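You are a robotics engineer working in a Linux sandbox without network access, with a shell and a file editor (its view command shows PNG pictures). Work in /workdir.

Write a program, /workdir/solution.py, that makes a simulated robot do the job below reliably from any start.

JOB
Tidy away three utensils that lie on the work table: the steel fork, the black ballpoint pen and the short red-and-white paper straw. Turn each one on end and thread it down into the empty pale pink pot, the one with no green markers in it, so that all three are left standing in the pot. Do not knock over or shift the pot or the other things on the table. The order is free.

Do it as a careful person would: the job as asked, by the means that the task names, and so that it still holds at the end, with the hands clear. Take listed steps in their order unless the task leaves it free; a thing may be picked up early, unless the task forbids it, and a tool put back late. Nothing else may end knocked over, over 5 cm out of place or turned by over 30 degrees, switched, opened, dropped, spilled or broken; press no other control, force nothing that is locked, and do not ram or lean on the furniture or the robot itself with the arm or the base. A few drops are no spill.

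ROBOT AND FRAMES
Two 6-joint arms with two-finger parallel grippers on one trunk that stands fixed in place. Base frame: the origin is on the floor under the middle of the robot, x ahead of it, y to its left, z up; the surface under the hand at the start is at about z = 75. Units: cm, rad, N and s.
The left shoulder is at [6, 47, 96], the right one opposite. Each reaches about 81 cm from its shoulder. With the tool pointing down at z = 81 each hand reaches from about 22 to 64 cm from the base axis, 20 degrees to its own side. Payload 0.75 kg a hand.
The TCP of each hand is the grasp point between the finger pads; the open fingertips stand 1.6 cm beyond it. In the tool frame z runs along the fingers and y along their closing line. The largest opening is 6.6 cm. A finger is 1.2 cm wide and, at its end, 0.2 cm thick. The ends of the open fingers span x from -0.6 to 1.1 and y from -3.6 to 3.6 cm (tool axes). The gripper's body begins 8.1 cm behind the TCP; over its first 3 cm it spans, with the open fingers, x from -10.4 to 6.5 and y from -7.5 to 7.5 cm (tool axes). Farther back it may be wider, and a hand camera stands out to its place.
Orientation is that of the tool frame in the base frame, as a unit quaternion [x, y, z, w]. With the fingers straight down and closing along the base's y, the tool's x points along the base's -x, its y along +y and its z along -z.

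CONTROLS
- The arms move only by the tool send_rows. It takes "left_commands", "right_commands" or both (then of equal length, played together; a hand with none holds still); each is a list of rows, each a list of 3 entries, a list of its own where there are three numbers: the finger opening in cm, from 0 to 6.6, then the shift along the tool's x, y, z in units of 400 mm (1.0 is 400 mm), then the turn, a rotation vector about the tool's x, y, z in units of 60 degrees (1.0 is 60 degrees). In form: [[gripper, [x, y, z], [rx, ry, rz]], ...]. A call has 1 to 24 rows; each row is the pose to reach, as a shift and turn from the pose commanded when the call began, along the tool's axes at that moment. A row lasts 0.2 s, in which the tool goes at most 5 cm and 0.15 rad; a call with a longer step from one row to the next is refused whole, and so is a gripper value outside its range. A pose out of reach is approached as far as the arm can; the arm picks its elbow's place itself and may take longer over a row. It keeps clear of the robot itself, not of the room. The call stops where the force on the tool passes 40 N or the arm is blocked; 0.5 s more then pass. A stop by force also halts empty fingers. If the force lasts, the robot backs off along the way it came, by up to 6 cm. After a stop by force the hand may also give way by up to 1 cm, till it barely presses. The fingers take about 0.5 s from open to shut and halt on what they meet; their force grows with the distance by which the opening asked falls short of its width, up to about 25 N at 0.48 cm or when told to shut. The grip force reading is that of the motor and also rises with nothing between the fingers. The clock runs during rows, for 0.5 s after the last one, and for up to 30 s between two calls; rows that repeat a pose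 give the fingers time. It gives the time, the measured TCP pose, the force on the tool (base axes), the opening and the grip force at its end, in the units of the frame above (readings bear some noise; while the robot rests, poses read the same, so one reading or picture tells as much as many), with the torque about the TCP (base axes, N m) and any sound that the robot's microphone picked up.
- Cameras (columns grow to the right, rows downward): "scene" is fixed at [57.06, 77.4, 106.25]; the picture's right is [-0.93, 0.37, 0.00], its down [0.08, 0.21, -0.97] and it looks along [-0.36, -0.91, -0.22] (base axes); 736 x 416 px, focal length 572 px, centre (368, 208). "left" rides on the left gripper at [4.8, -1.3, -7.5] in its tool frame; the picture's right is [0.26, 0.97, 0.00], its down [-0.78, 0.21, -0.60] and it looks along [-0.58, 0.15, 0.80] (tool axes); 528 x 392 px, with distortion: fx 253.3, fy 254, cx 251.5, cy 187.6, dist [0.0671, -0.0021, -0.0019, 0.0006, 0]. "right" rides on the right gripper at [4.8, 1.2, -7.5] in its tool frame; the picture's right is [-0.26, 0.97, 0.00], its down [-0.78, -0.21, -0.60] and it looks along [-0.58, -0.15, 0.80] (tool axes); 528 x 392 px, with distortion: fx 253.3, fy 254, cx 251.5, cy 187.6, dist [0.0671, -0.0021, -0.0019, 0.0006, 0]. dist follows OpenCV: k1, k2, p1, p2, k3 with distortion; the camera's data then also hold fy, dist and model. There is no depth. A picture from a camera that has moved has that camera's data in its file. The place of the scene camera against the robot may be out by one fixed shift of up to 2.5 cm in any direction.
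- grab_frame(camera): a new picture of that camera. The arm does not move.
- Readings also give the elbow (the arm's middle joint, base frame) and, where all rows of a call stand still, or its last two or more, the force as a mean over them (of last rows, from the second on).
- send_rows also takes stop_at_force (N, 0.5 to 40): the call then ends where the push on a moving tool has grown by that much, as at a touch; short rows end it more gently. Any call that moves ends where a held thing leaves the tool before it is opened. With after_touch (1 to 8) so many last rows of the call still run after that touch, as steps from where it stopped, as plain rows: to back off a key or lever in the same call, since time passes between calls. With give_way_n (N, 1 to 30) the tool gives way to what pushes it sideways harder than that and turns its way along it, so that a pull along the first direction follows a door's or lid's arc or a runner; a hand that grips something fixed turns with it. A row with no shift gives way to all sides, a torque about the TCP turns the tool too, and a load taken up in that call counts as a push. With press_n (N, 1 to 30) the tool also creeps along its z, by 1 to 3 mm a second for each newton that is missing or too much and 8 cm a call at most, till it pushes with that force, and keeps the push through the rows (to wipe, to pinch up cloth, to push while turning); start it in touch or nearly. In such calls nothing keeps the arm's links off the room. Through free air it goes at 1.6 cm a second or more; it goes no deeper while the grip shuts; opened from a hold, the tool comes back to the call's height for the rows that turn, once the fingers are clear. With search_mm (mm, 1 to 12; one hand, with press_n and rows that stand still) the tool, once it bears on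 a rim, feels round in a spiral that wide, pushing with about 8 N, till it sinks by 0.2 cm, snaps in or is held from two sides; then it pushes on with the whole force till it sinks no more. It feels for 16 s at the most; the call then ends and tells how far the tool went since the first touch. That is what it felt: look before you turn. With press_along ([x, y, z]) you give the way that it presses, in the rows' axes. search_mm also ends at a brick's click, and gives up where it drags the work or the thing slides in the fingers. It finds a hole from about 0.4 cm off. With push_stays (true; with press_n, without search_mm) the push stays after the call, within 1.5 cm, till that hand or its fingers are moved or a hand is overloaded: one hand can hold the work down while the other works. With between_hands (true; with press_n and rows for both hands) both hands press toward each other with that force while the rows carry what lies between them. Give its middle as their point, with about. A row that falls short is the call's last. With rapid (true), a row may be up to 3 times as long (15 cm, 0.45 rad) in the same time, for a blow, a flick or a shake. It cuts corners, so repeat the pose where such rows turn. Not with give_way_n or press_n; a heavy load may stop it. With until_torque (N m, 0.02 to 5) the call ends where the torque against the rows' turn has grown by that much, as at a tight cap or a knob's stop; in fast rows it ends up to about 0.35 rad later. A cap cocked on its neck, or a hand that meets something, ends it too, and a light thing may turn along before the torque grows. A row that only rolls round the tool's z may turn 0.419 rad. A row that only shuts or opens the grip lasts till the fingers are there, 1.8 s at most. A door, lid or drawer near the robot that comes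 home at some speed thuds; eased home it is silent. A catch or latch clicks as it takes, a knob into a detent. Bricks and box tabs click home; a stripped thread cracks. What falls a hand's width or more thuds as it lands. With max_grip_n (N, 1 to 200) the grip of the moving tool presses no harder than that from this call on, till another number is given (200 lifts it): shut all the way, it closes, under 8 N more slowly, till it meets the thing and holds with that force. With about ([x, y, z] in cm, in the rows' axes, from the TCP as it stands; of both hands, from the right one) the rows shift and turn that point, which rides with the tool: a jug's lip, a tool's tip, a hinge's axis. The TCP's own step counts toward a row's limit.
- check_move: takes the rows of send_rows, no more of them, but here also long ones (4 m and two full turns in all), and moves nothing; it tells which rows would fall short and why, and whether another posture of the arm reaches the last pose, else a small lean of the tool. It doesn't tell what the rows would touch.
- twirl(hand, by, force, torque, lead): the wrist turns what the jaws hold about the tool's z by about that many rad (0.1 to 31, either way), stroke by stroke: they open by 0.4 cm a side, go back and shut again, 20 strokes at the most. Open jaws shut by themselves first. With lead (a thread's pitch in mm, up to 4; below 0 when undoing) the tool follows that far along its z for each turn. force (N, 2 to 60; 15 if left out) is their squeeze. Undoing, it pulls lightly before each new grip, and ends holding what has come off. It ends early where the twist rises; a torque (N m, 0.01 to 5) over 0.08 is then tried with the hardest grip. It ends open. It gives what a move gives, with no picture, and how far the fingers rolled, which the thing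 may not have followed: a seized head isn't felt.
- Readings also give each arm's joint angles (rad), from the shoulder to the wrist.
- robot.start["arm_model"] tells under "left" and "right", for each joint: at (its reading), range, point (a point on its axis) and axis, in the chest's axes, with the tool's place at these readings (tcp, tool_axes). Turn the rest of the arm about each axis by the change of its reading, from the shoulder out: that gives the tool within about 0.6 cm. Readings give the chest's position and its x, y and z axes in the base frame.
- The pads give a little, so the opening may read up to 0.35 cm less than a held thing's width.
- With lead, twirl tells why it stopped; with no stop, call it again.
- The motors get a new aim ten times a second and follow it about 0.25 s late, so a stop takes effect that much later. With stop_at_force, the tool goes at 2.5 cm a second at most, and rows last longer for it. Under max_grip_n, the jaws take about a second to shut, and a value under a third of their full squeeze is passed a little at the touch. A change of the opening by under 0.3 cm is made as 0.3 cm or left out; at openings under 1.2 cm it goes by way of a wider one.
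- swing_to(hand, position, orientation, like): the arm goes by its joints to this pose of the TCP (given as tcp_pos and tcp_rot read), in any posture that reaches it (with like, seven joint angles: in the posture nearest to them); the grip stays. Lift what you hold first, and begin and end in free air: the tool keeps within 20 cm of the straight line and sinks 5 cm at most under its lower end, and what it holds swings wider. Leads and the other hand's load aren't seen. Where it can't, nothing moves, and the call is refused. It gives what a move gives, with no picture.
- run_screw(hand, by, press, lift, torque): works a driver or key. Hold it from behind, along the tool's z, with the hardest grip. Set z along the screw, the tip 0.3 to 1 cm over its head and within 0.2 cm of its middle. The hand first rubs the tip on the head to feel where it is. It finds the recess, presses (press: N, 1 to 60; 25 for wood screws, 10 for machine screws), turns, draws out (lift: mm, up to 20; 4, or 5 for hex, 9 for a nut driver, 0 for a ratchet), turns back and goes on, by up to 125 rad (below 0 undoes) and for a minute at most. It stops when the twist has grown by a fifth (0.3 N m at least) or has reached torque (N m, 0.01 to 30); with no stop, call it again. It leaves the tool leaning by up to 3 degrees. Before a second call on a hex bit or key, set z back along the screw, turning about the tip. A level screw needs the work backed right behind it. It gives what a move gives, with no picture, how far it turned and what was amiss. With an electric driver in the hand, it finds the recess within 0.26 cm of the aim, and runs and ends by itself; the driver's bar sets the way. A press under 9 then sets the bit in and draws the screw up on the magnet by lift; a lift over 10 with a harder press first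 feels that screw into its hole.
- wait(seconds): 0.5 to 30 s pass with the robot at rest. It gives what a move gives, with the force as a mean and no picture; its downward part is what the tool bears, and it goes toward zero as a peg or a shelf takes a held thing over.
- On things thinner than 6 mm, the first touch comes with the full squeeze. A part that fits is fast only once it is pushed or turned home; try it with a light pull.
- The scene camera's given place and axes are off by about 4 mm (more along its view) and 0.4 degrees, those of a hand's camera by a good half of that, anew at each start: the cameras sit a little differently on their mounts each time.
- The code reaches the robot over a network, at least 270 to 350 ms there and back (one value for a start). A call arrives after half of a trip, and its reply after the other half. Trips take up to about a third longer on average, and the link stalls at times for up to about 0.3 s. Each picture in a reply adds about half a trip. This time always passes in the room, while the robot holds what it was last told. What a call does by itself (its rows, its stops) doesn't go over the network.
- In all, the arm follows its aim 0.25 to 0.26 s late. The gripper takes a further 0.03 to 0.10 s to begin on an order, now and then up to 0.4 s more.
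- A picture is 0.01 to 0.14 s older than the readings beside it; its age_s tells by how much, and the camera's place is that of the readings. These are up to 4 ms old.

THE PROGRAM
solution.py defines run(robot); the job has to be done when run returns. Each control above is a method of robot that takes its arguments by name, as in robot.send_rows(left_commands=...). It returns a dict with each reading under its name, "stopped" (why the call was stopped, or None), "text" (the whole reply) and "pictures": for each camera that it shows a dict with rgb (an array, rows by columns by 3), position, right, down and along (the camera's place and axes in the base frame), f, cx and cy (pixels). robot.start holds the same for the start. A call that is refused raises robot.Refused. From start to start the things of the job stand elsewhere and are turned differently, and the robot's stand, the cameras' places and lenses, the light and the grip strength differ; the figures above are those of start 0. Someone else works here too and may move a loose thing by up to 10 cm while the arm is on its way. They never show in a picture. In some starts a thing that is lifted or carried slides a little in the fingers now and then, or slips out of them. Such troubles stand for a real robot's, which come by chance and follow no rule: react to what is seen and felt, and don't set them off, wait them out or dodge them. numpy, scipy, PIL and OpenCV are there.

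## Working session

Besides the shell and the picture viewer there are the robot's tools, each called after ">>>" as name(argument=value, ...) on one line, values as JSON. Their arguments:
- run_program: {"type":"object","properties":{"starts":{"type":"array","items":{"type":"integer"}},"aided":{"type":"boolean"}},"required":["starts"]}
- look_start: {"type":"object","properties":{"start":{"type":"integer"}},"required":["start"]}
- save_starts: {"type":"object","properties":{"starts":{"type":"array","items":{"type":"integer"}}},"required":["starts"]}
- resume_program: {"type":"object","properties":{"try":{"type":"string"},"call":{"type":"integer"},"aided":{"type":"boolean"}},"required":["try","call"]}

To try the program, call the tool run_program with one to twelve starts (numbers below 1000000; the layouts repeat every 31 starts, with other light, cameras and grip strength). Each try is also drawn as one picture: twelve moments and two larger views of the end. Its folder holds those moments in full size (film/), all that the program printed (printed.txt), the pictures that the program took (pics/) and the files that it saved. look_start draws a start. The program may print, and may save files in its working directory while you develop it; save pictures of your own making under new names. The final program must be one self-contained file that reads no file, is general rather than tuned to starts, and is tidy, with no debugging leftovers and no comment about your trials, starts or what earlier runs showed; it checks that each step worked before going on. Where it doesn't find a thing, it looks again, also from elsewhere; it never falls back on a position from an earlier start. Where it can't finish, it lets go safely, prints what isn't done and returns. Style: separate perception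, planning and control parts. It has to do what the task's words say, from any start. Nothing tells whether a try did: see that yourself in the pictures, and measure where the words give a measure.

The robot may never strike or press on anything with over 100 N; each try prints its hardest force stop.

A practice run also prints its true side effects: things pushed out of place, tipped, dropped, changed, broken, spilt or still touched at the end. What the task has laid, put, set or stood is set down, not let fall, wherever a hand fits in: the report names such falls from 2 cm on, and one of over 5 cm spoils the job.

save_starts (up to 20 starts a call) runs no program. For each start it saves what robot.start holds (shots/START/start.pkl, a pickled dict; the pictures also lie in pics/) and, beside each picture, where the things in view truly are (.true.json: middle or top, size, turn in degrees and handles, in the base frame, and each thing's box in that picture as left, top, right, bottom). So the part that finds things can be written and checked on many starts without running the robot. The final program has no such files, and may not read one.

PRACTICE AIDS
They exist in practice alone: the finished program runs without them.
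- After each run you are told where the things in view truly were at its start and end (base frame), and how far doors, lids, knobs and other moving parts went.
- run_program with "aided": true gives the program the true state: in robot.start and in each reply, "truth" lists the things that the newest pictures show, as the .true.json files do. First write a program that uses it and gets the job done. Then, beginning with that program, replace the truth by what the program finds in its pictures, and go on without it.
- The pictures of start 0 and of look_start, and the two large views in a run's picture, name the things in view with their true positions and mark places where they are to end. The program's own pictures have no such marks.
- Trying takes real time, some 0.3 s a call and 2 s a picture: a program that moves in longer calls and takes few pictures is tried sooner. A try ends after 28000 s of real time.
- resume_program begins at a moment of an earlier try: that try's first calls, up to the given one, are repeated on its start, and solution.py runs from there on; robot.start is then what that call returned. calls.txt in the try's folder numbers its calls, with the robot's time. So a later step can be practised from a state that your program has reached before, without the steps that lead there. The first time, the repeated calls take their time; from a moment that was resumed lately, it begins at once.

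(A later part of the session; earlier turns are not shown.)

View /tmp/ends.png

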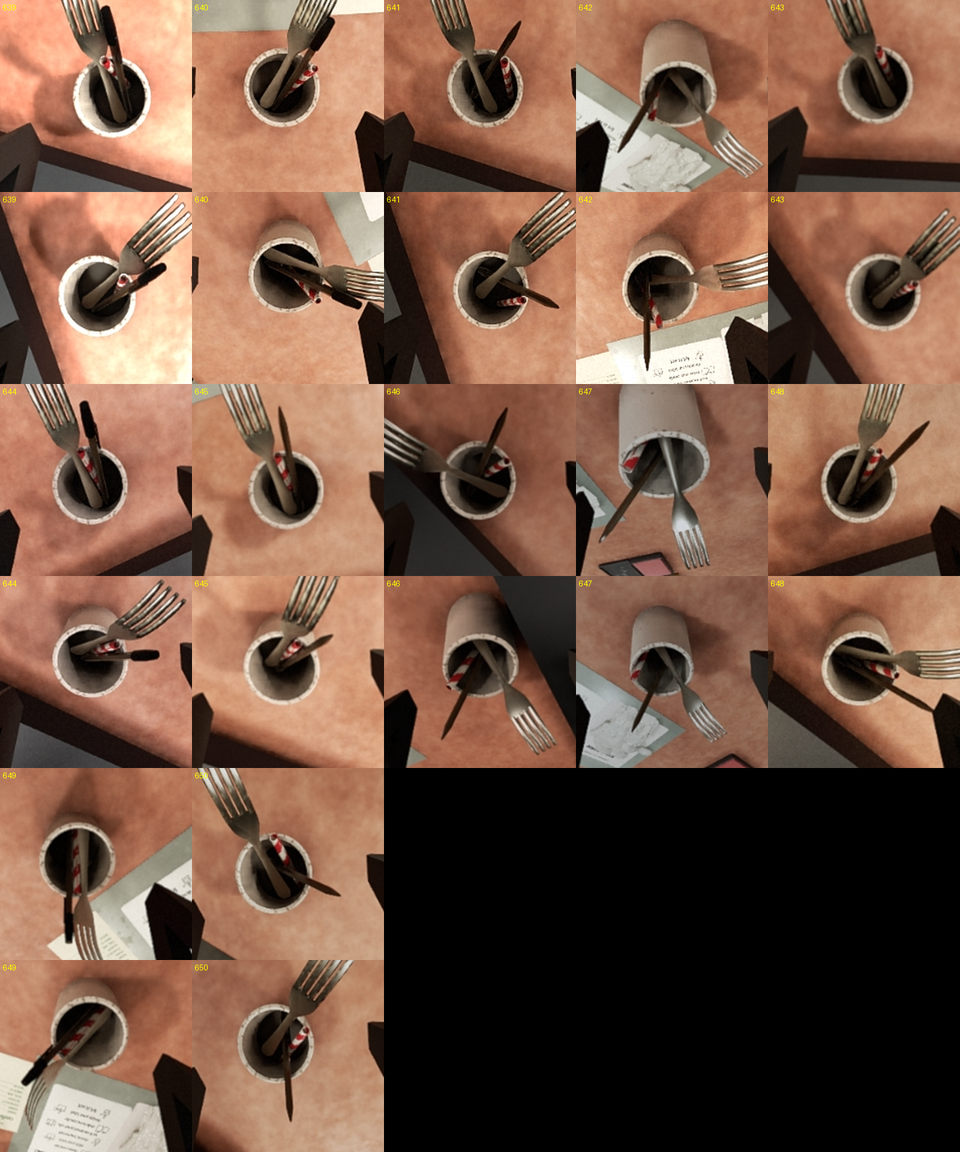

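>>> run_program(starts=[651,652,653,654,655,656,657,658,659,660,661,662])

```text
start 651: the program ran to its end; ended at 266 s after 129 calls; force stops 0; side effects: none; picture: runs/080_start651/film.png
truly, at the start (base frame, cm): fork middle [45.1, -8.5, 75.8], turned 0.0 degrees; pot top [28.2, 10.5, 75.7], turned 129.0 degrees; ballpoint pen middle [26.6, 24.7, 75.4], turned 39.0 degrees; paper straw middle [54.4, 9.0, 75.6], turned 28.0 degrees; pen pot middle [28.2, 10.5, 79.4], turned 129.0 degrees; used glove middle [54.1, 24.8, 76.4]; scent menu middle [57.0, 24.7, 75.1], turned -88.0 degrees; ink pad middle [51.0, 52.5, 75.8], turned -90.0 degrees; metal sheet middle [58.3, 17.4, 75.0], turned -89.0 degrees; record card middle [54.8, -3.6, 75.1], turned -88.0 degrees; mixing glass middle [74.1, 24.6, 83.2], turned -90.0 degrees; scent menu middle [59.0, 12.0, 75.1], turned -91.0 degrees; instruction card middle [58.5, 11.3, 75.2], turned -90.0 degrees; rubber stamp middle [44.5, 63.5, 78.9], turned -90.0 degrees; putty lump middle [73.5, 44.4, 75.8], turned -34.0 degrees; putty lump middle [74.5, 42.2, 75.9], turned 16.0 degrees
truly, at the end (base frame, cm): fork middle [29.7, 12.6, 83.0], turned -134.0 degrees; pot top [28.2, 10.5, 75.7], turned 129.0 degrees; ballpoint pen middle [30.2, 11.0, 82.5], turned -24.0 degrees; paper straw middle [29.7, 9.9, 80.6], turned 170.0 degrees; ink pad middle [51.0, 52.5, 75.8], turned -90.0 degrees
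truly, parts that move: dial turns from 0 (shut) to 355 (open) degrees: 0 at the start, 0 to 0 on the way, 0 at the end; spray button slides from 0 (shut) to 4 (open) mm: -0 at the start, -0 to -0 on the way, -0 at the end
All three stand in the pot.

start 652: the program ran to its end; ended at 269 s after 125 calls; force stops 0; side effects: none; picture: runs/080_start652/film.png
truly, at the start (base frame, cm): fork middle [45.1, -3.5, 75.8], turned 0.0 degrees; pot top [34.0, 10.4, 75.7], turned 180.0 degrees; ballpoint pen middle [30.9, 38.4, 75.4], turned -63.0 degrees; paper straw middle [58.0, 12.3, 75.6], turned 174.0 degrees; used glove middle [54.1, 29.8, 76.4]; scent menu middle [57.0, 29.7, 75.1], turned -88.0 degrees; metal sheet middle [58.3, 22.4, 75.0], turned -89.0 degrees; pen pot middle [34.0, 10.4, 79.4], turned 180.0 degrees; scent menu middle [59.0, 17.0, 75.1], turned -91.0 degrees; instruction card middle [58.5, 16.3, 75.2], turned -90.0 degrees; ink pad middle [51.0, 57.5, 75.8], turned -90.0 degrees; mixing glass middle [74.1, 29.6, 83.2], turned -90.0 degrees; scent strip middle [68.2, 14.1, 75.2], turned 95.0 degrees; putty lump middle [74.5, 47.2, 75.9], turned 16.0 degrees; rubber stamp middle [44.5, 68.5, 78.9], turned -90.0 degrees; putty lump middle [73.5, 49.4, 75.8], turned -34.0 degrees
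truly, at the end (base frame, cm): fork middle [36.3, 9.3, 82.9], turned 163.0 degrees; pot top [34.0, 10.4, 75.7], turned 180.0 degrees; ballpoint pen middle [35.8, 11.0, 82.4], turned -13.0 degrees; paper straw middle [35.2, 10.6, 80.4], turned -23.0 degrees; ink pad middle [51.0, 57.5, 75.8], turned -90.0 degrees; used glove middle [54.1, 29.8, 76.4]; metal sheet middle [57.9, -58.8, 75.1], turned -93.0 degrees
truly, parts that move: spray button slides from 0 (shut) to 4 (open) mm: -0 at the start, -0 to -0 on the way, -0 at the end
All three stand in the pot.

start 653: the program ran to its end; ended at 285 s after 134 calls; force stops 0; side effects: none; picture: runs/080_start653/film.png
truly, at the start (base frame, cm): fork middle [45.1, -8.5, 75.8], turned 0.0 degrees; pot top [27.0, 16.5, 75.7], turned 3.0 degrees; ballpoint pen middle [34.1, 39.7, 75.4], turned -61.0 degrees; paper straw middle [57.0, 15.8, 75.6], turned 16.0 degrees; pen pot middle [27.0, 16.5, 79.4], turned 3.0 degrees; record card middle [54.8, -3.6, 75.1], turned -88.0 degrees; used glove middle [54.1, 24.8, 76.4]; ink pad middle [51.0, 52.5, 75.8], turned -90.0 degrees; scent menu middle [57.0, 24.7, 75.1], turned -88.0 degrees; instruction card middle [58.5, 11.3, 75.2], turned -90.0 degrees; rubber stamp middle [44.5, 63.5, 78.9], turned -90.0 degrees; scent menu middle [59.0, 12.0, 75.1], turned -91.0 degrees; metal sheet middle [58.3, 17.4, 75.0], turned -89.0 degrees; jigger middle [67.3, -5.2, 79.3], turned -90.0 degrees; mixing glass middle [74.1, 24.6, 83.2], turned -90.0 degrees; gift card middle [56.0, 64.5, 75.0], turned -86.0 degrees
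truly, at the end (base frame, cm): fork middle [26.7, 19.1, 82.9], turned -80.0 degrees; pot top [27.0, 16.5, 75.7], turned 3.0 degrees; ballpoint pen middle [28.5, 15.1, 82.5], turned -4.0 degrees; paper straw middle [28.3, 15.2, 80.6], turned -144.0 degrees; pen pot middle [27.0, 16.5, 79.4], turned 3.0 degrees
truly, parts that move: dial turns from 0 (shut) to 355 (open) degrees: 0 at the start, 0 to 0 on the way, 0 at the end; spray button slides from 0 (shut) to 4 (open) mm: -0 at the start, -0 to -0 on the way, -0 at the end
All three stand in the pot.

start 654: the program ran to its end; ended at 318 s after 150 calls; force stops 0; side effects: none; picture: runs/080_start654/film.png
truly, at the start (base frame, cm): fork middle [45.1, -3.5, 75.8], turned 0.0 degrees; pot top [37.9, 4.2, 75.7], turned 90.0 degrees; ballpoint pen middle [30.1, 43.4, 75.4], turned 7.0 degrees; paper straw middle [54.0, 15.9, 75.6], turned -150.0 degrees; pen pot middle [37.9, 4.2, 79.4], turned 90.0 degrees; used glove middle [54.1, 29.8, 76.4]; record card middle [54.8, 1.4, 75.1], turned -88.0 degrees; scent menu middle [57.0, 29.7, 75.1], turned -88.0 degrees; ink pad middle [51.0, 57.5, 75.8], turned -90.0 degrees; metal sheet middle [58.3, 22.4, 75.0], turned -89.0 degrees; jigger middle [67.3, -0.3, 79.3], turned -90.0 degrees; instruction card middle [58.5, 16.3, 75.2], turned -90.0 degrees; scent menu middle [59.0, 17.0, 75.1], turned -91.0 degrees; spray button middle [67.5, -24.4, 85.4], slid to -0.0 (shut 0.0, open 0.4); rubber stamp middle [44.5, 68.5, 78.9], turned -90.0 degrees; spray head middle [67.5, -24.4, 80.1], turned -50.0 degrees
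truly, at the end (base frame, cm): fork middle [39.8, 3.5, 83.4], turned 149.0 degrees; pot top [37.9, 4.2, 75.7], turned 90.0 degrees; ballpoint pen middle [39.1, 3.0, 82.2], turned -26.0 degrees; paper straw middle [38.8, 4.4, 80.4], turned -1.0 degrees; metal sheet middle [57.9, -58.8, 75.1], turned -93.0 degrees; used glove middle [54.2, 29.7, 76.4]
truly, parts that move: spray button slides from 0 (shut) to 4 (open) mm: -0 at the start, -0 to -0 on the way, -0 at the end; dial turns from 0 (shut) to 355 (open) degrees: 0 at the start, 0 to 0 on the way, 0 at the end
All three stand in the pot.

start 655: the program ran to its end; ended at 340 s after 155 calls; force stops 0; side effects: none; picture: runs/080_start655/film.png
truly, at the start (base frame, cm): fork middle [45.1, -8.5, 75.8], turned 0.0 degrees; pot top [28.4, 0.6, 75.7], turned 109.0 degrees; ballpoint pen middle [35.6, 34.3, 75.4], turned 178.0 degrees; paper straw middle [60.4, 12.4, 75.6], turned 64.0 degrees; pen pot middle [28.4, 0.6, 79.4], turned 109.0 degrees; record card middle [54.8, -3.6, 75.1], turned -88.0 degrees; used glove middle [54.1, 24.8, 76.4]; scent menu middle [57.0, 24.7, 75.1], turned -88.0 degrees; ink pad middle [51.0, 52.5, 75.8], turned -90.0 degrees; instruction card middle [58.5, 11.3, 75.2], turned -90.0 degrees; metal sheet middle [58.3, 17.4, 75.0], turned -89.0 degrees; scent menu middle [59.0, 12.0, 75.1], turned -91.0 degrees; jigger middle [67.3, -5.2, 79.3], turned -90.0 degrees; rubber stamp middle [44.5, 63.5, 78.9], turned -90.0 degrees; mixing glass middle [74.1, 24.6, 83.2], turned -90.0 degrees; scent strip middle [68.2, 9.1, 75.2], turned 95.0 degrees
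truly, at the end (base frame, cm): fork middle [30.7, 1.7, 82.9], turned -164.0 degrees; pot top [28.4, 0.6, 75.7], turned 109.0 degrees; ballpoint pen middle [30.1, 0.2, 82.3], turned -166.0 degrees; paper straw middle [29.3, -1.3, 80.7], turned -90.0 degrees; rubber stamp middle [44.5, 63.5, 78.9], turned -90.0 degrees; ink pad middle [51.0, 52.5, 75.8], turned -90.0 degrees
truly, parts that move: dial turns from 0 (shut) to 355 (open) degrees: 0 at the start, 0 to 0 on the way, 0 at the end; spray button slides from 0 (shut) to 4 (open) mm: -0 at the start, -0 to -0 on the way, -0 at the end
fork: the right arm did not finish its move: stopped in row 6 (right hand): the held thing left the tool; the commanded pose is now the measured one
All three stand in the pot.

start 656: the program ran to its end; ended at 274 s after 129 calls; force stops 0; side effects: none; picture: runs/080_start656/film.png
truly, at the start (base frame, cm): fork middle [45.1, -3.5, 75.8], turned 0.0 degrees; pot top [37.9, 14.2, 75.7], turned 69.0 degrees; ballpoint pen middle [35.0, 41.1, 75.4], turned 9.0 degrees; paper straw middle [55.9, 16.1, 75.6], turned -165.0 degrees; pen pot middle [37.9, 14.2, 79.4], turned 69.0 degrees; record card middle [54.8, 1.4, 75.1], turned -88.0 degrees; used glove middle [54.1, 29.8, 76.4]; ink pad middle [51.0, 57.5, 75.8], turned -90.0 degrees; instruction card middle [58.5, 16.3, 75.2], turned -90.0 degrees; scent menu middle [57.0, 29.7, 75.1], turned -88.0 degrees; scent menu middle [59.0, 17.0, 75.1], turned -91.0 degrees; rubber stamp middle [44.5, 68.5, 78.9], turned -90.0 degrees; jigger middle [67.3, -0.3, 79.3], turned -90.0 degrees; metal sheet middle [58.3, 22.4, 75.0], turned -89.0 degrees
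truly, at the end (base frame, cm): fork middle [40.1, 14.9, 83.4], turned 170.0 degrees; pot top [37.9, 14.2, 75.7], turned 69.0 degrees; ballpoint pen middle [39.6, 13.9, 82.3], turned -179.0 degrees; paper straw middle [39.5, 13.3, 80.7], turned -36.0 degrees; ink pad middle [51.0, 57.5, 75.8], turned -90.0 degrees; metal sheet middle [57.9, -58.8, 75.1], turned -93.0 degrees; used glove middle [54.3, 29.0, 76.4]
truly, parts that move: dial turns from 0 (shut) to 355 (open) degrees: 0 at the start, 0 to 0 on the way, 0 at the end; spray button slides from 0 (shut) to 4 (open) mm: -0 at the start, -0 to -0 on the way, -0 at the end
All three stand in the pot.

start 657: the program ran to its end; ended at 293 s after 133 calls; force stops 0; side effects: none; picture: runs/080_start657/film.png
truly, at the start (base frame, cm): fork middle [45.1, -18.5, 75.8], turned 0.0 degrees; pot top [24.7, -3.8, 75.7], turned -131.0 degrees; ballpoint pen middle [26.8, 10.2, 75.4], turned 145.0 degrees; paper straw middle [53.1, -0.9, 75.6], turned -46.0 degrees; used glove middle [54.1, 14.8, 76.4]; scent menu middle [57.0, 14.7, 75.1], turned -88.0 degrees; pen pot middle [24.7, -3.8, 79.4], turned -131.0 degrees; metal sheet middle [58.3, 7.4, 75.0], turned -89.0 degrees; instruction card middle [58.5, 1.3, 75.2], turned -90.0 degrees; scent menu middle [59.0, 2.0, 75.1], turned -91.0 degrees; record card middle [54.8, -13.6, 75.1], turned -88.0 degrees; ink pad middle [51.0, 42.5, 75.8], turned -90.0 degrees; mixing glass middle [74.1, 14.6, 83.2], turned -90.0 degrees; scent strip middle [68.2, -0.9, 75.2], turned 95.0 degrees; jigger middle [67.3, -15.3, 79.3], turned -90.0 degrees; spray button middle [67.5, -39.4, 85.4], slid to -0.0 (shut 0.0, open 0.4)
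truly, at the end (base frame, cm): fork middle [26.2, -1.6, 83.0], turned -135.0 degrees; pot top [24.7, -3.8, 75.7], turned -131.0 degrees; ballpoint pen middle [26.7, -4.2, 82.5], turned -153.0 degrees; paper straw middle [26.0, -3.2, 80.6], turned -163.0 degrees; rubber stamp middle [44.5, 53.5, 78.9], turned -90.0 degrees; dial middle [47.0, 62.5, 79.8], turned to 0.0 degrees (shut 0.0, open 355.0); kitchen timer middle [47.0, 62.5, 76.7], turned -90.0 degrees; ink pad middle [51.0, 42.5, 75.8], turned -90.0 degrees
truly, parts that move: spray button slides from 0 (shut) to 4 (open) mm: -0 at the start, -0 to -0 on the way, -0 at the end; dial turns from 0 (shut) to 355 (open) degrees: 0 at the start, 0 to 0 on the way, 0 at the end; kitchen scale tare button slides from 0 (shut) to 2 (open) mm: -0 at the start, -0 to -0 on the way, -0 at the end
All three stand in the pot.

start 658: the program ran to its end; ended at 257 s after 128 calls; force stops 0; side effects: none; picture: runs/080_start658/film.png
truly, at the start (base frame, cm): fork middle [45.1, -3.5, 75.8], turned 0.0 degrees; pot top [35.6, 18.8, 75.7], turned -18.0 degrees; ballpoint pen middle [22.7, 29.8, 75.4], turned -125.0 degrees; paper straw middle [63.3, 14.9, 75.6], turned 124.0 degrees; pen pot middle [35.6, 18.8, 79.4], turned -18.0 degrees; used glove middle [54.1, 29.8, 76.4]; scent menu middle [57.0, 29.7, 75.1], turned -88.0 degrees; metal sheet middle [58.3, 22.4, 75.0], turned -89.0 degrees; ink pad middle [51.0, 57.5, 75.8], turned -90.0 degrees; scent menu middle [59.0, 17.0, 75.1], turned -91.0 degrees; instruction card middle [58.5, 16.3, 75.2], turned -90.0 degrees; mixing glass middle [74.1, 29.6, 83.2], turned -90.0 degrees; record card middle [54.8, 1.4, 75.1],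 turned -88.0 degrees; rubber stamp middle [44.5, 68.5, 78.9], turned -90.0 degrees; scent strip middle [68.2, 14.1, 75.2], turned 95.0 degrees; putty lump middle [74.5, 47.2, 75.9], turned 16.0 degrees
truly, at the end (base frame, cm): fork middle [38.2, 19.0, 82.9], turned 175.0 degrees; pot top [35.6, 18.8, 75.7], turned -18.0 degrees; ballpoint pen middle [37.1, 17.8, 82.3], turned 173.0 degrees; paper straw middle [35.6, 17.1, 80.3], turned -6.0 degrees; rubber stamp middle [44.5, 68.5, 78.9], turned -90.0 degrees; ink pad middle [51.0, 57.5, 75.8], turned -90.0 degrees; pen pot middle [35.6, 18.8, 79.4], turned -18.0 degrees; metal sheet middle [57.9, -58.8, 75.1], turned -93.0 degrees
truly, parts that move: spray button slides from 0 (shut) to 4 (open) mm: -0 at the start, -0 to -0 on the way, -0 at the end
All three stand in the pot.

start 659: the program ran to its end; ended at 372 s after 180 calls; force stops 0; side effects: none; picture: runs/080_start659/film.png
truly, at the start (base frame, cm): fork middle [45.1, -13.5, 75.8], turned 0.0 degrees; pot top [24.3, 2.6, 75.7], turned 100.0 degrees; ballpoint pen middle [37.0, 16.1, 75.4], turned 41.0 degrees; paper straw middle [58.7, 4.9, 75.6], turned 48.0 degrees; pen pot middle [24.3, 2.6, 79.4], turned 100.0 degrees; record card middle [54.8, -8.6, 75.1], turned -88.0 degrees; used glove middle [54.1, 19.8, 76.4]; scent menu middle [57.0, 19.7, 75.1], turned -88.0 degrees; metal sheet middle [58.3, 12.4, 75.0], turned -89.0 degrees; instruction card middle [58.5, 6.3, 75.2], turned -90.0 degrees; scent menu middle [59.0, 7.0, 75.1], turned -91.0 degrees
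truly, at the end (base frame, cm): fork middle [23.2, 4.7, 83.1], turned -70.0 degrees; pot top [24.3, 2.6, 75.7], turned 100.0 degrees; ballpoint pen middle [25.9, 3.5, 82.4], turned 0.0 degrees; paper straw middle [26.1, 2.4, 80.7], turned 174.0 degrees; rubber stamp middle [44.5, 58.5, 78.9], turned -90.0 degrees; ink pad middle [51.0, 47.5, 75.8], turned -90.0 degrees; dial middle [47.0, 67.5, 79.8], turned to 0.0 degrees (shut 0.0, open 355.0); kitchen timer middle [47.0, 67.5, 76.7], turned -90.0 degrees
truly, parts that move: dial turns from 0 (shut) to 355 (open) degrees: 0 at the start, 0 to 0 on the way, 0 at the end; kitchen scale tare button slides from 0 (shut) to 2 (open) mm: -0 at the start, -0 to -0 on the way, -0 at the end; spray button slides from 0 (shut) to 4 (open) mm: -0 at the start, -0 to -0 on the way, -0 at the end
fork: the right arm did not finish its move: stopped in row 7 (right hand): the held thing left the tool; the commanded pose is now the measured one
fork: the right arm did not finish its move: stopped in row 5 (right hand): the held thing left the tool; the commanded pose is now the measured one
All three stand in the pot.

start 660: the program ran to its end; ended at 294 s after 134 calls; force stops 0; side effects: none; picture: runs/080_start660/film.png
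truly, at the start (base frame, cm): fork middle [45.1, -8.5, 75.8], turned 0.0 degrees; pot top [28.7, 3.3, 75.7], turned 96.0 degrees; ballpoint pen middle [38.1, 20.0, 75.4], turned -154.0 degrees; paper straw middle [62.3, 12.1, 75.6], turned -46.0 degrees; pen pot middle [28.7, 3.3, 79.4], turned 96.0 degrees; used glove middle [54.1, 24.8, 76.4]; scent menu middle [57.0, 24.7, 75.1], turned -88.0 degrees; metal sheet middle [58.3, 17.4, 75.0], turned -89.0 degrees; instruction card middle [58.5, 11.3, 75.2], turned -90.0 degrees; scent menu middle [59.0, 12.0, 75.1], turned -91.0 degrees; record card middle [54.8, -3.6, 75.1], turned -88.0 degrees; ink pad middle [51.0, 52.5, 75.8], turned -90.0 degrees; scent strip middle [68.2, 9.1, 75.2], turned 95.0 degrees; mixing glass middle [74.1, 24.6, 83.2], turned -90.0 degrees
truly, at the end (base frame, cm): fork middle [30.6, 3.6, 83.4], turned -162.0 degrees; pot top [28.7, 3.3, 75.7], turned 96.0 degrees; ballpoint pen middle [30.3, 4.0, 82.2], turned 7.0 degrees; paper straw middle [29.3, 2.8, 80.2], turned -176.0 degrees; rubber stamp middle [44.5, 63.5, 78.9], turned -90.0 degrees; ink pad middle [51.0, 52.5, 75.8], turned -90.0 degrees
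truly, parts that move: dial turns from 0 (shut) to 355 (open) degrees: 0 at the start, 0 to 0 on the way, 0 at the end; spray button slides from 0 (shut) to 4 (open) mm: -0 at the start, -0 to -0 on the way, -0 at the end
All three stand in the pot.

start 661: the program ran to its end; ended at 417 s after 196 calls; force stops 0; side effects: none; picture: runs/080_start661/film.png
truly, at the start (base frame, cm): fork middle [25.9, -37.9, 75.8], turned -45.0 degrees; pot top [22.8, -23.3, 75.7], turned -6.0 degrees; ballpoint pen middle [39.2, 5.1, 75.4], turned 17.0 degrees; paper straw middle [50.9, -35.2, 75.6], turned -107.0 degrees; pen pot middle [22.8, -23.3, 79.4], turned -6.0 degrees; record card middle [36.2, -41.3, 75.1], turned -133.0 degrees; jigger middle [43.9, -51.3, 79.3], turned -135.0 degrees; instruction card middle [49.3, -33.3, 75.2], turned -135.0 degrees; scent menu middle [50.2, -33.3, 75.1], turned -136.0 degrees; spray button middle [26.9, -68.5, 85.4], slid to -0.0 (shut 0.0, open 0.4); used glove middle [55.8, -20.7, 76.4]; scent strip middle [54.7, -41.8, 75.2], turned 50.0 degrees; crumpled tissue middle [48.6, -56.1, 76.3]; wipe sachet middle [40.7, -59.5, 75.1], turned 127.0 degrees; spray head middle [26.9, -68.5, 80.1], turned -95.0 degrees; metal sheet middle [53.5, -29.0, 75.0], turned -134.0 degrees
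truly, at the end (base frame, cm): fork middle [25.3, -22.2, 83.0], turned -166.0 degrees; pot top [22.8, -23.3, 75.7], turned -6.0 degrees; ballpoint pen middle [24.6, -23.9, 82.4], turned -172.0 degrees; spray button middle [26.9, -68.5, 85.4], slid to -0.0 (shut 0.0, open 0.4); spray head middle [26.9, -68.5, 80.1], turned -95.0 degrees; jigger middle [43.9, -51.3, 79.3], turned -135.0 degrees; spray bottle middle [26.9, -68.5, 79.0], turned -95.0 degrees; record card middle [36.2, -41.3, 75.1], turned -133.0 degrees; wipe sachet middle [40.7, -59.5, 75.1], turned 127.0 degrees; crumpled tissue middle [48.6, -56.1, 76.3]; pen pot middle [22.8, -23.3, 79.4], turned -6.0 degrees; scent strip middle [47.4, -66.2, 77.0], turned 158.0 degrees; scent strip middle [46.8, -69.3, 78.1], turned -166.0 degrees; dish with the vanilla bean strip middle [50.0, -66.0, 76.5], turned -135.0 degrees; instruction card middle [49.4, -33.3, 75.2], turned -135.0 degrees; scent strip middle [54.8, -41.7, 75.2], turned 50.0 degrees
truly, parts that move: spray button slides from 0 (shut) to 4 (open) mm: -0 at the start, -0 to -0 on the way, -0 at the end; dial turns from 0 (shut) to 355 (open) degrees: 0 at the start, 0 to 0 on the way, 0 at the end
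All three stand in the pot.

start 662: the program ran to its end; ended at 273 s after 131 calls; force stops 0; side effects: none; picture: runs/080_start662/film.png
truly, at the start (base frame, cm): fork middle [50.1, -3.5, 75.8], turned 0.0 degrees; pot top [34.4, 9.5, 75.7], turned 172.0 degrees; ballpoint pen middle [38.5, 26.3, 75.4], turned 160.0 degrees; paper straw middle [58.8, 17.7, 75.6], turned -84.0 degrees; metal sheet middle [62.9, -58.8, 75.1], turned -93.0 degrees; pen pot middle [34.4, 9.5, 79.4], turned 172.0 degrees; used glove middle [59.1, 29.8, 76.4]; candle jar middle [68.9, -50.1, 79.8], turned -20.0 degrees; scent menu middle [62.0, 29.7, 75.1], turned -88.0 degrees; metal sheet middle [63.3, 22.4, 75.0], turned -89.0 degrees; instruction card middle [63.5, 16.3, 75.2], turned -90.0 degrees; scent menu middle [64.0, 17.0, 75.1], turned -91.0 degrees; ink pad middle [56.0, 57.5, 75.8], turned -90.0 degrees; scent strip middle [78.0, -75.0, 75.0], turned 21.0 degrees
truly, at the end (base frame, cm): fork middle [33.7, 11.9, 82.9], turned -80.0 degrees; pot top [34.4, 9.5, 75.7], turned 172.0 degrees; ballpoint pen middle [36.1, 10.4, 82.4], turned -5.0 degrees; paper straw middle [35.7, 9.5, 80.5], turned 178.0 degrees
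truly, parts that move: spray button slides from 0 (shut) to 4 (open) mm: -0 at the start, -0 to -0 on the way, -0 at the end; dial turns from 0 (shut) to 355 (open) degrees: 0 at the start, 0 to 0 on the way, 0 at the end
All three stand in the pot.
```

```bash
cd /workdir && md5sum solution.py keep/solution_v10.py && wc -l solution.py && cat lib/ends.py && python lib/ends.py 080; ls
```

```text
19c82d41a2b078b354dc44f6ead20f3d  solution.py
19c82d41a2b078b354dc44f6ead20f3d  keep/solution_v10.py
1877 solution.py
import sys,glob,json,re,numpy as np
from PIL import Image, ImageDraw
ds=sorted(glob.glob('/workdir/runs/%s_*'%sys.argv[1]),key=lambda d:int(d.split('start')[1]))
S=256; out=Image.new('RGB',(S*5,S*2*((len(ds)+4)//5)))
import pickle
SC=pickle.load(open('/workdir/keep/scenes.pkl','rb'))
for i,d in enumerate(ds):
    n=int(d.split('start')[1]); pot=np.array(SC[n%31][1]['pen pot']['centre'],float); pot[2]=84.5
    fs=sorted(glob.glob(d+'/pics/*.png'))[-2:]
    for j,f in enumerate(fs):
        c=json.load(open(f[:-3]+'json')); v=pot-c['position']; z=v@c['along']
        u=c['cx']+c['f']*(v@c['right'])/z; w=c['cy']+c['f']*(v@c['down'])/z
        im=Image.open(f).crop((int(u-95),int(w-95),int(u+95),int(w+95))).resize((S,S),Image.LANCZOS)
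        ImageDraw.Draw(im).text((4,4),str(n),fill=(255,255,0)); out.paste(im,(S*(i%5),S*(2*(i//5)+j)))
out.save('/tmp/ends.png')
build.sh
exp
keep
lib
pics
res.txt
runs
sheet.py
shots
solution.py
src
start0
tool_list.py
v
```

View /tmp/ends.png

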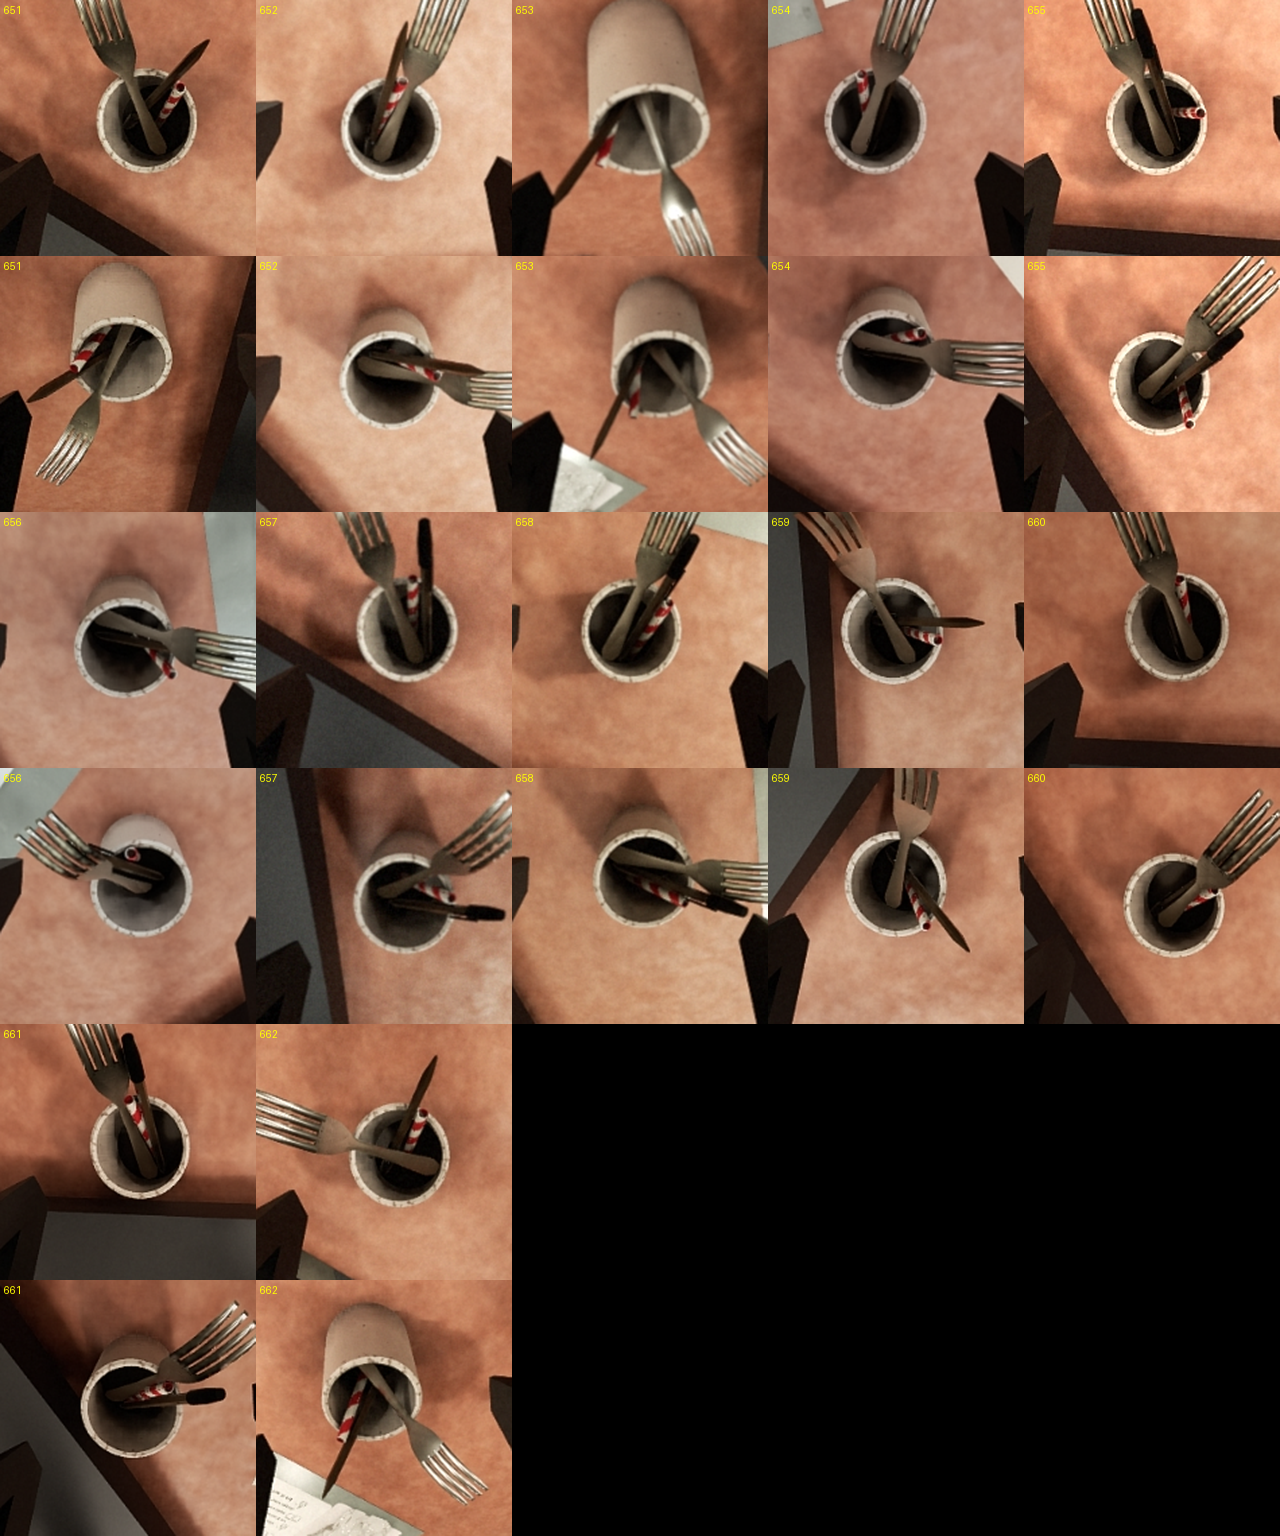

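```bash
cd /workdir && python -m py_compile solution.py && echo compiles; grep -nE "^(import|from) " solution.py; echo '--- file access / truth / debug:'; grep -nE "open\(|truth|pickle|imwrite|imread|np\.load|np\.save|\.save\(|TODO|DEBUG|debug" solution.py; echo '--- mentions of trials:'; grep -niE "start [0-9]|run [0-9]|trial|earlier run|tried on" solution.py; echo '--- prints:'; grep -n "print(" solution.py; echo '--- head:'; sed -n 1,30p solution.py
```

```text
compiles
7:import functools
8:import itertools
9:import math
10:from dataclasses import dataclass, field, replace
12:import cv2
13:import numpy as np
14:from scipy.optimize import least_squares
15:from scipy.spatial.transform import Rotation
--- file access / truth / debug:
--- mentions of trials:
--- prints:
1847:            print(f"{what}: {trouble}")
1854:                    print(f"backing off: {trouble}")
1873:        print(f"Not seen standing in the pot: {', '.join(missing)}." if missing else "All three stand in the pot.")
--- head:
"""Stand the paper straw, the ballpoint pen and the fork in the empty pot.

Parts: geometry, perception (table map, finders), planning (clearance, grasps,
insertions, routes), control (hands) and the job that ties them together.
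Lengths are in cm, angles in rad and places in the base frame unless said otherwise.
"""
import functools
import itertools
import math
from dataclasses import dataclass, field, replace

import cv2
import numpy as np
from scipy.optimize import least_squares
from scipy.spatial.transform import Rotation

SIDES = ("left", "right")
TABLE_Z = 75.0
SURFACE_Z = TABLE_Z + 0.1       # between the bare table and the cards on it
CLUTTER_Z = TABLE_Z + 3.4       # top of the low things that lie about
TALL_Z = TABLE_Z + 12           # and of the cups and bottles within reach
UP = np.array([0.0, 0.0, 1.0])
rad = math.radians

POT_RADIUS = 3.75
POT_BORE = 3.25
POT_RIM_Z = TABLE_Z + 8.8
POT_FLOOR_Z = TABLE_Z + 0.7

PLINTH_FRONT_X = 18.2
```

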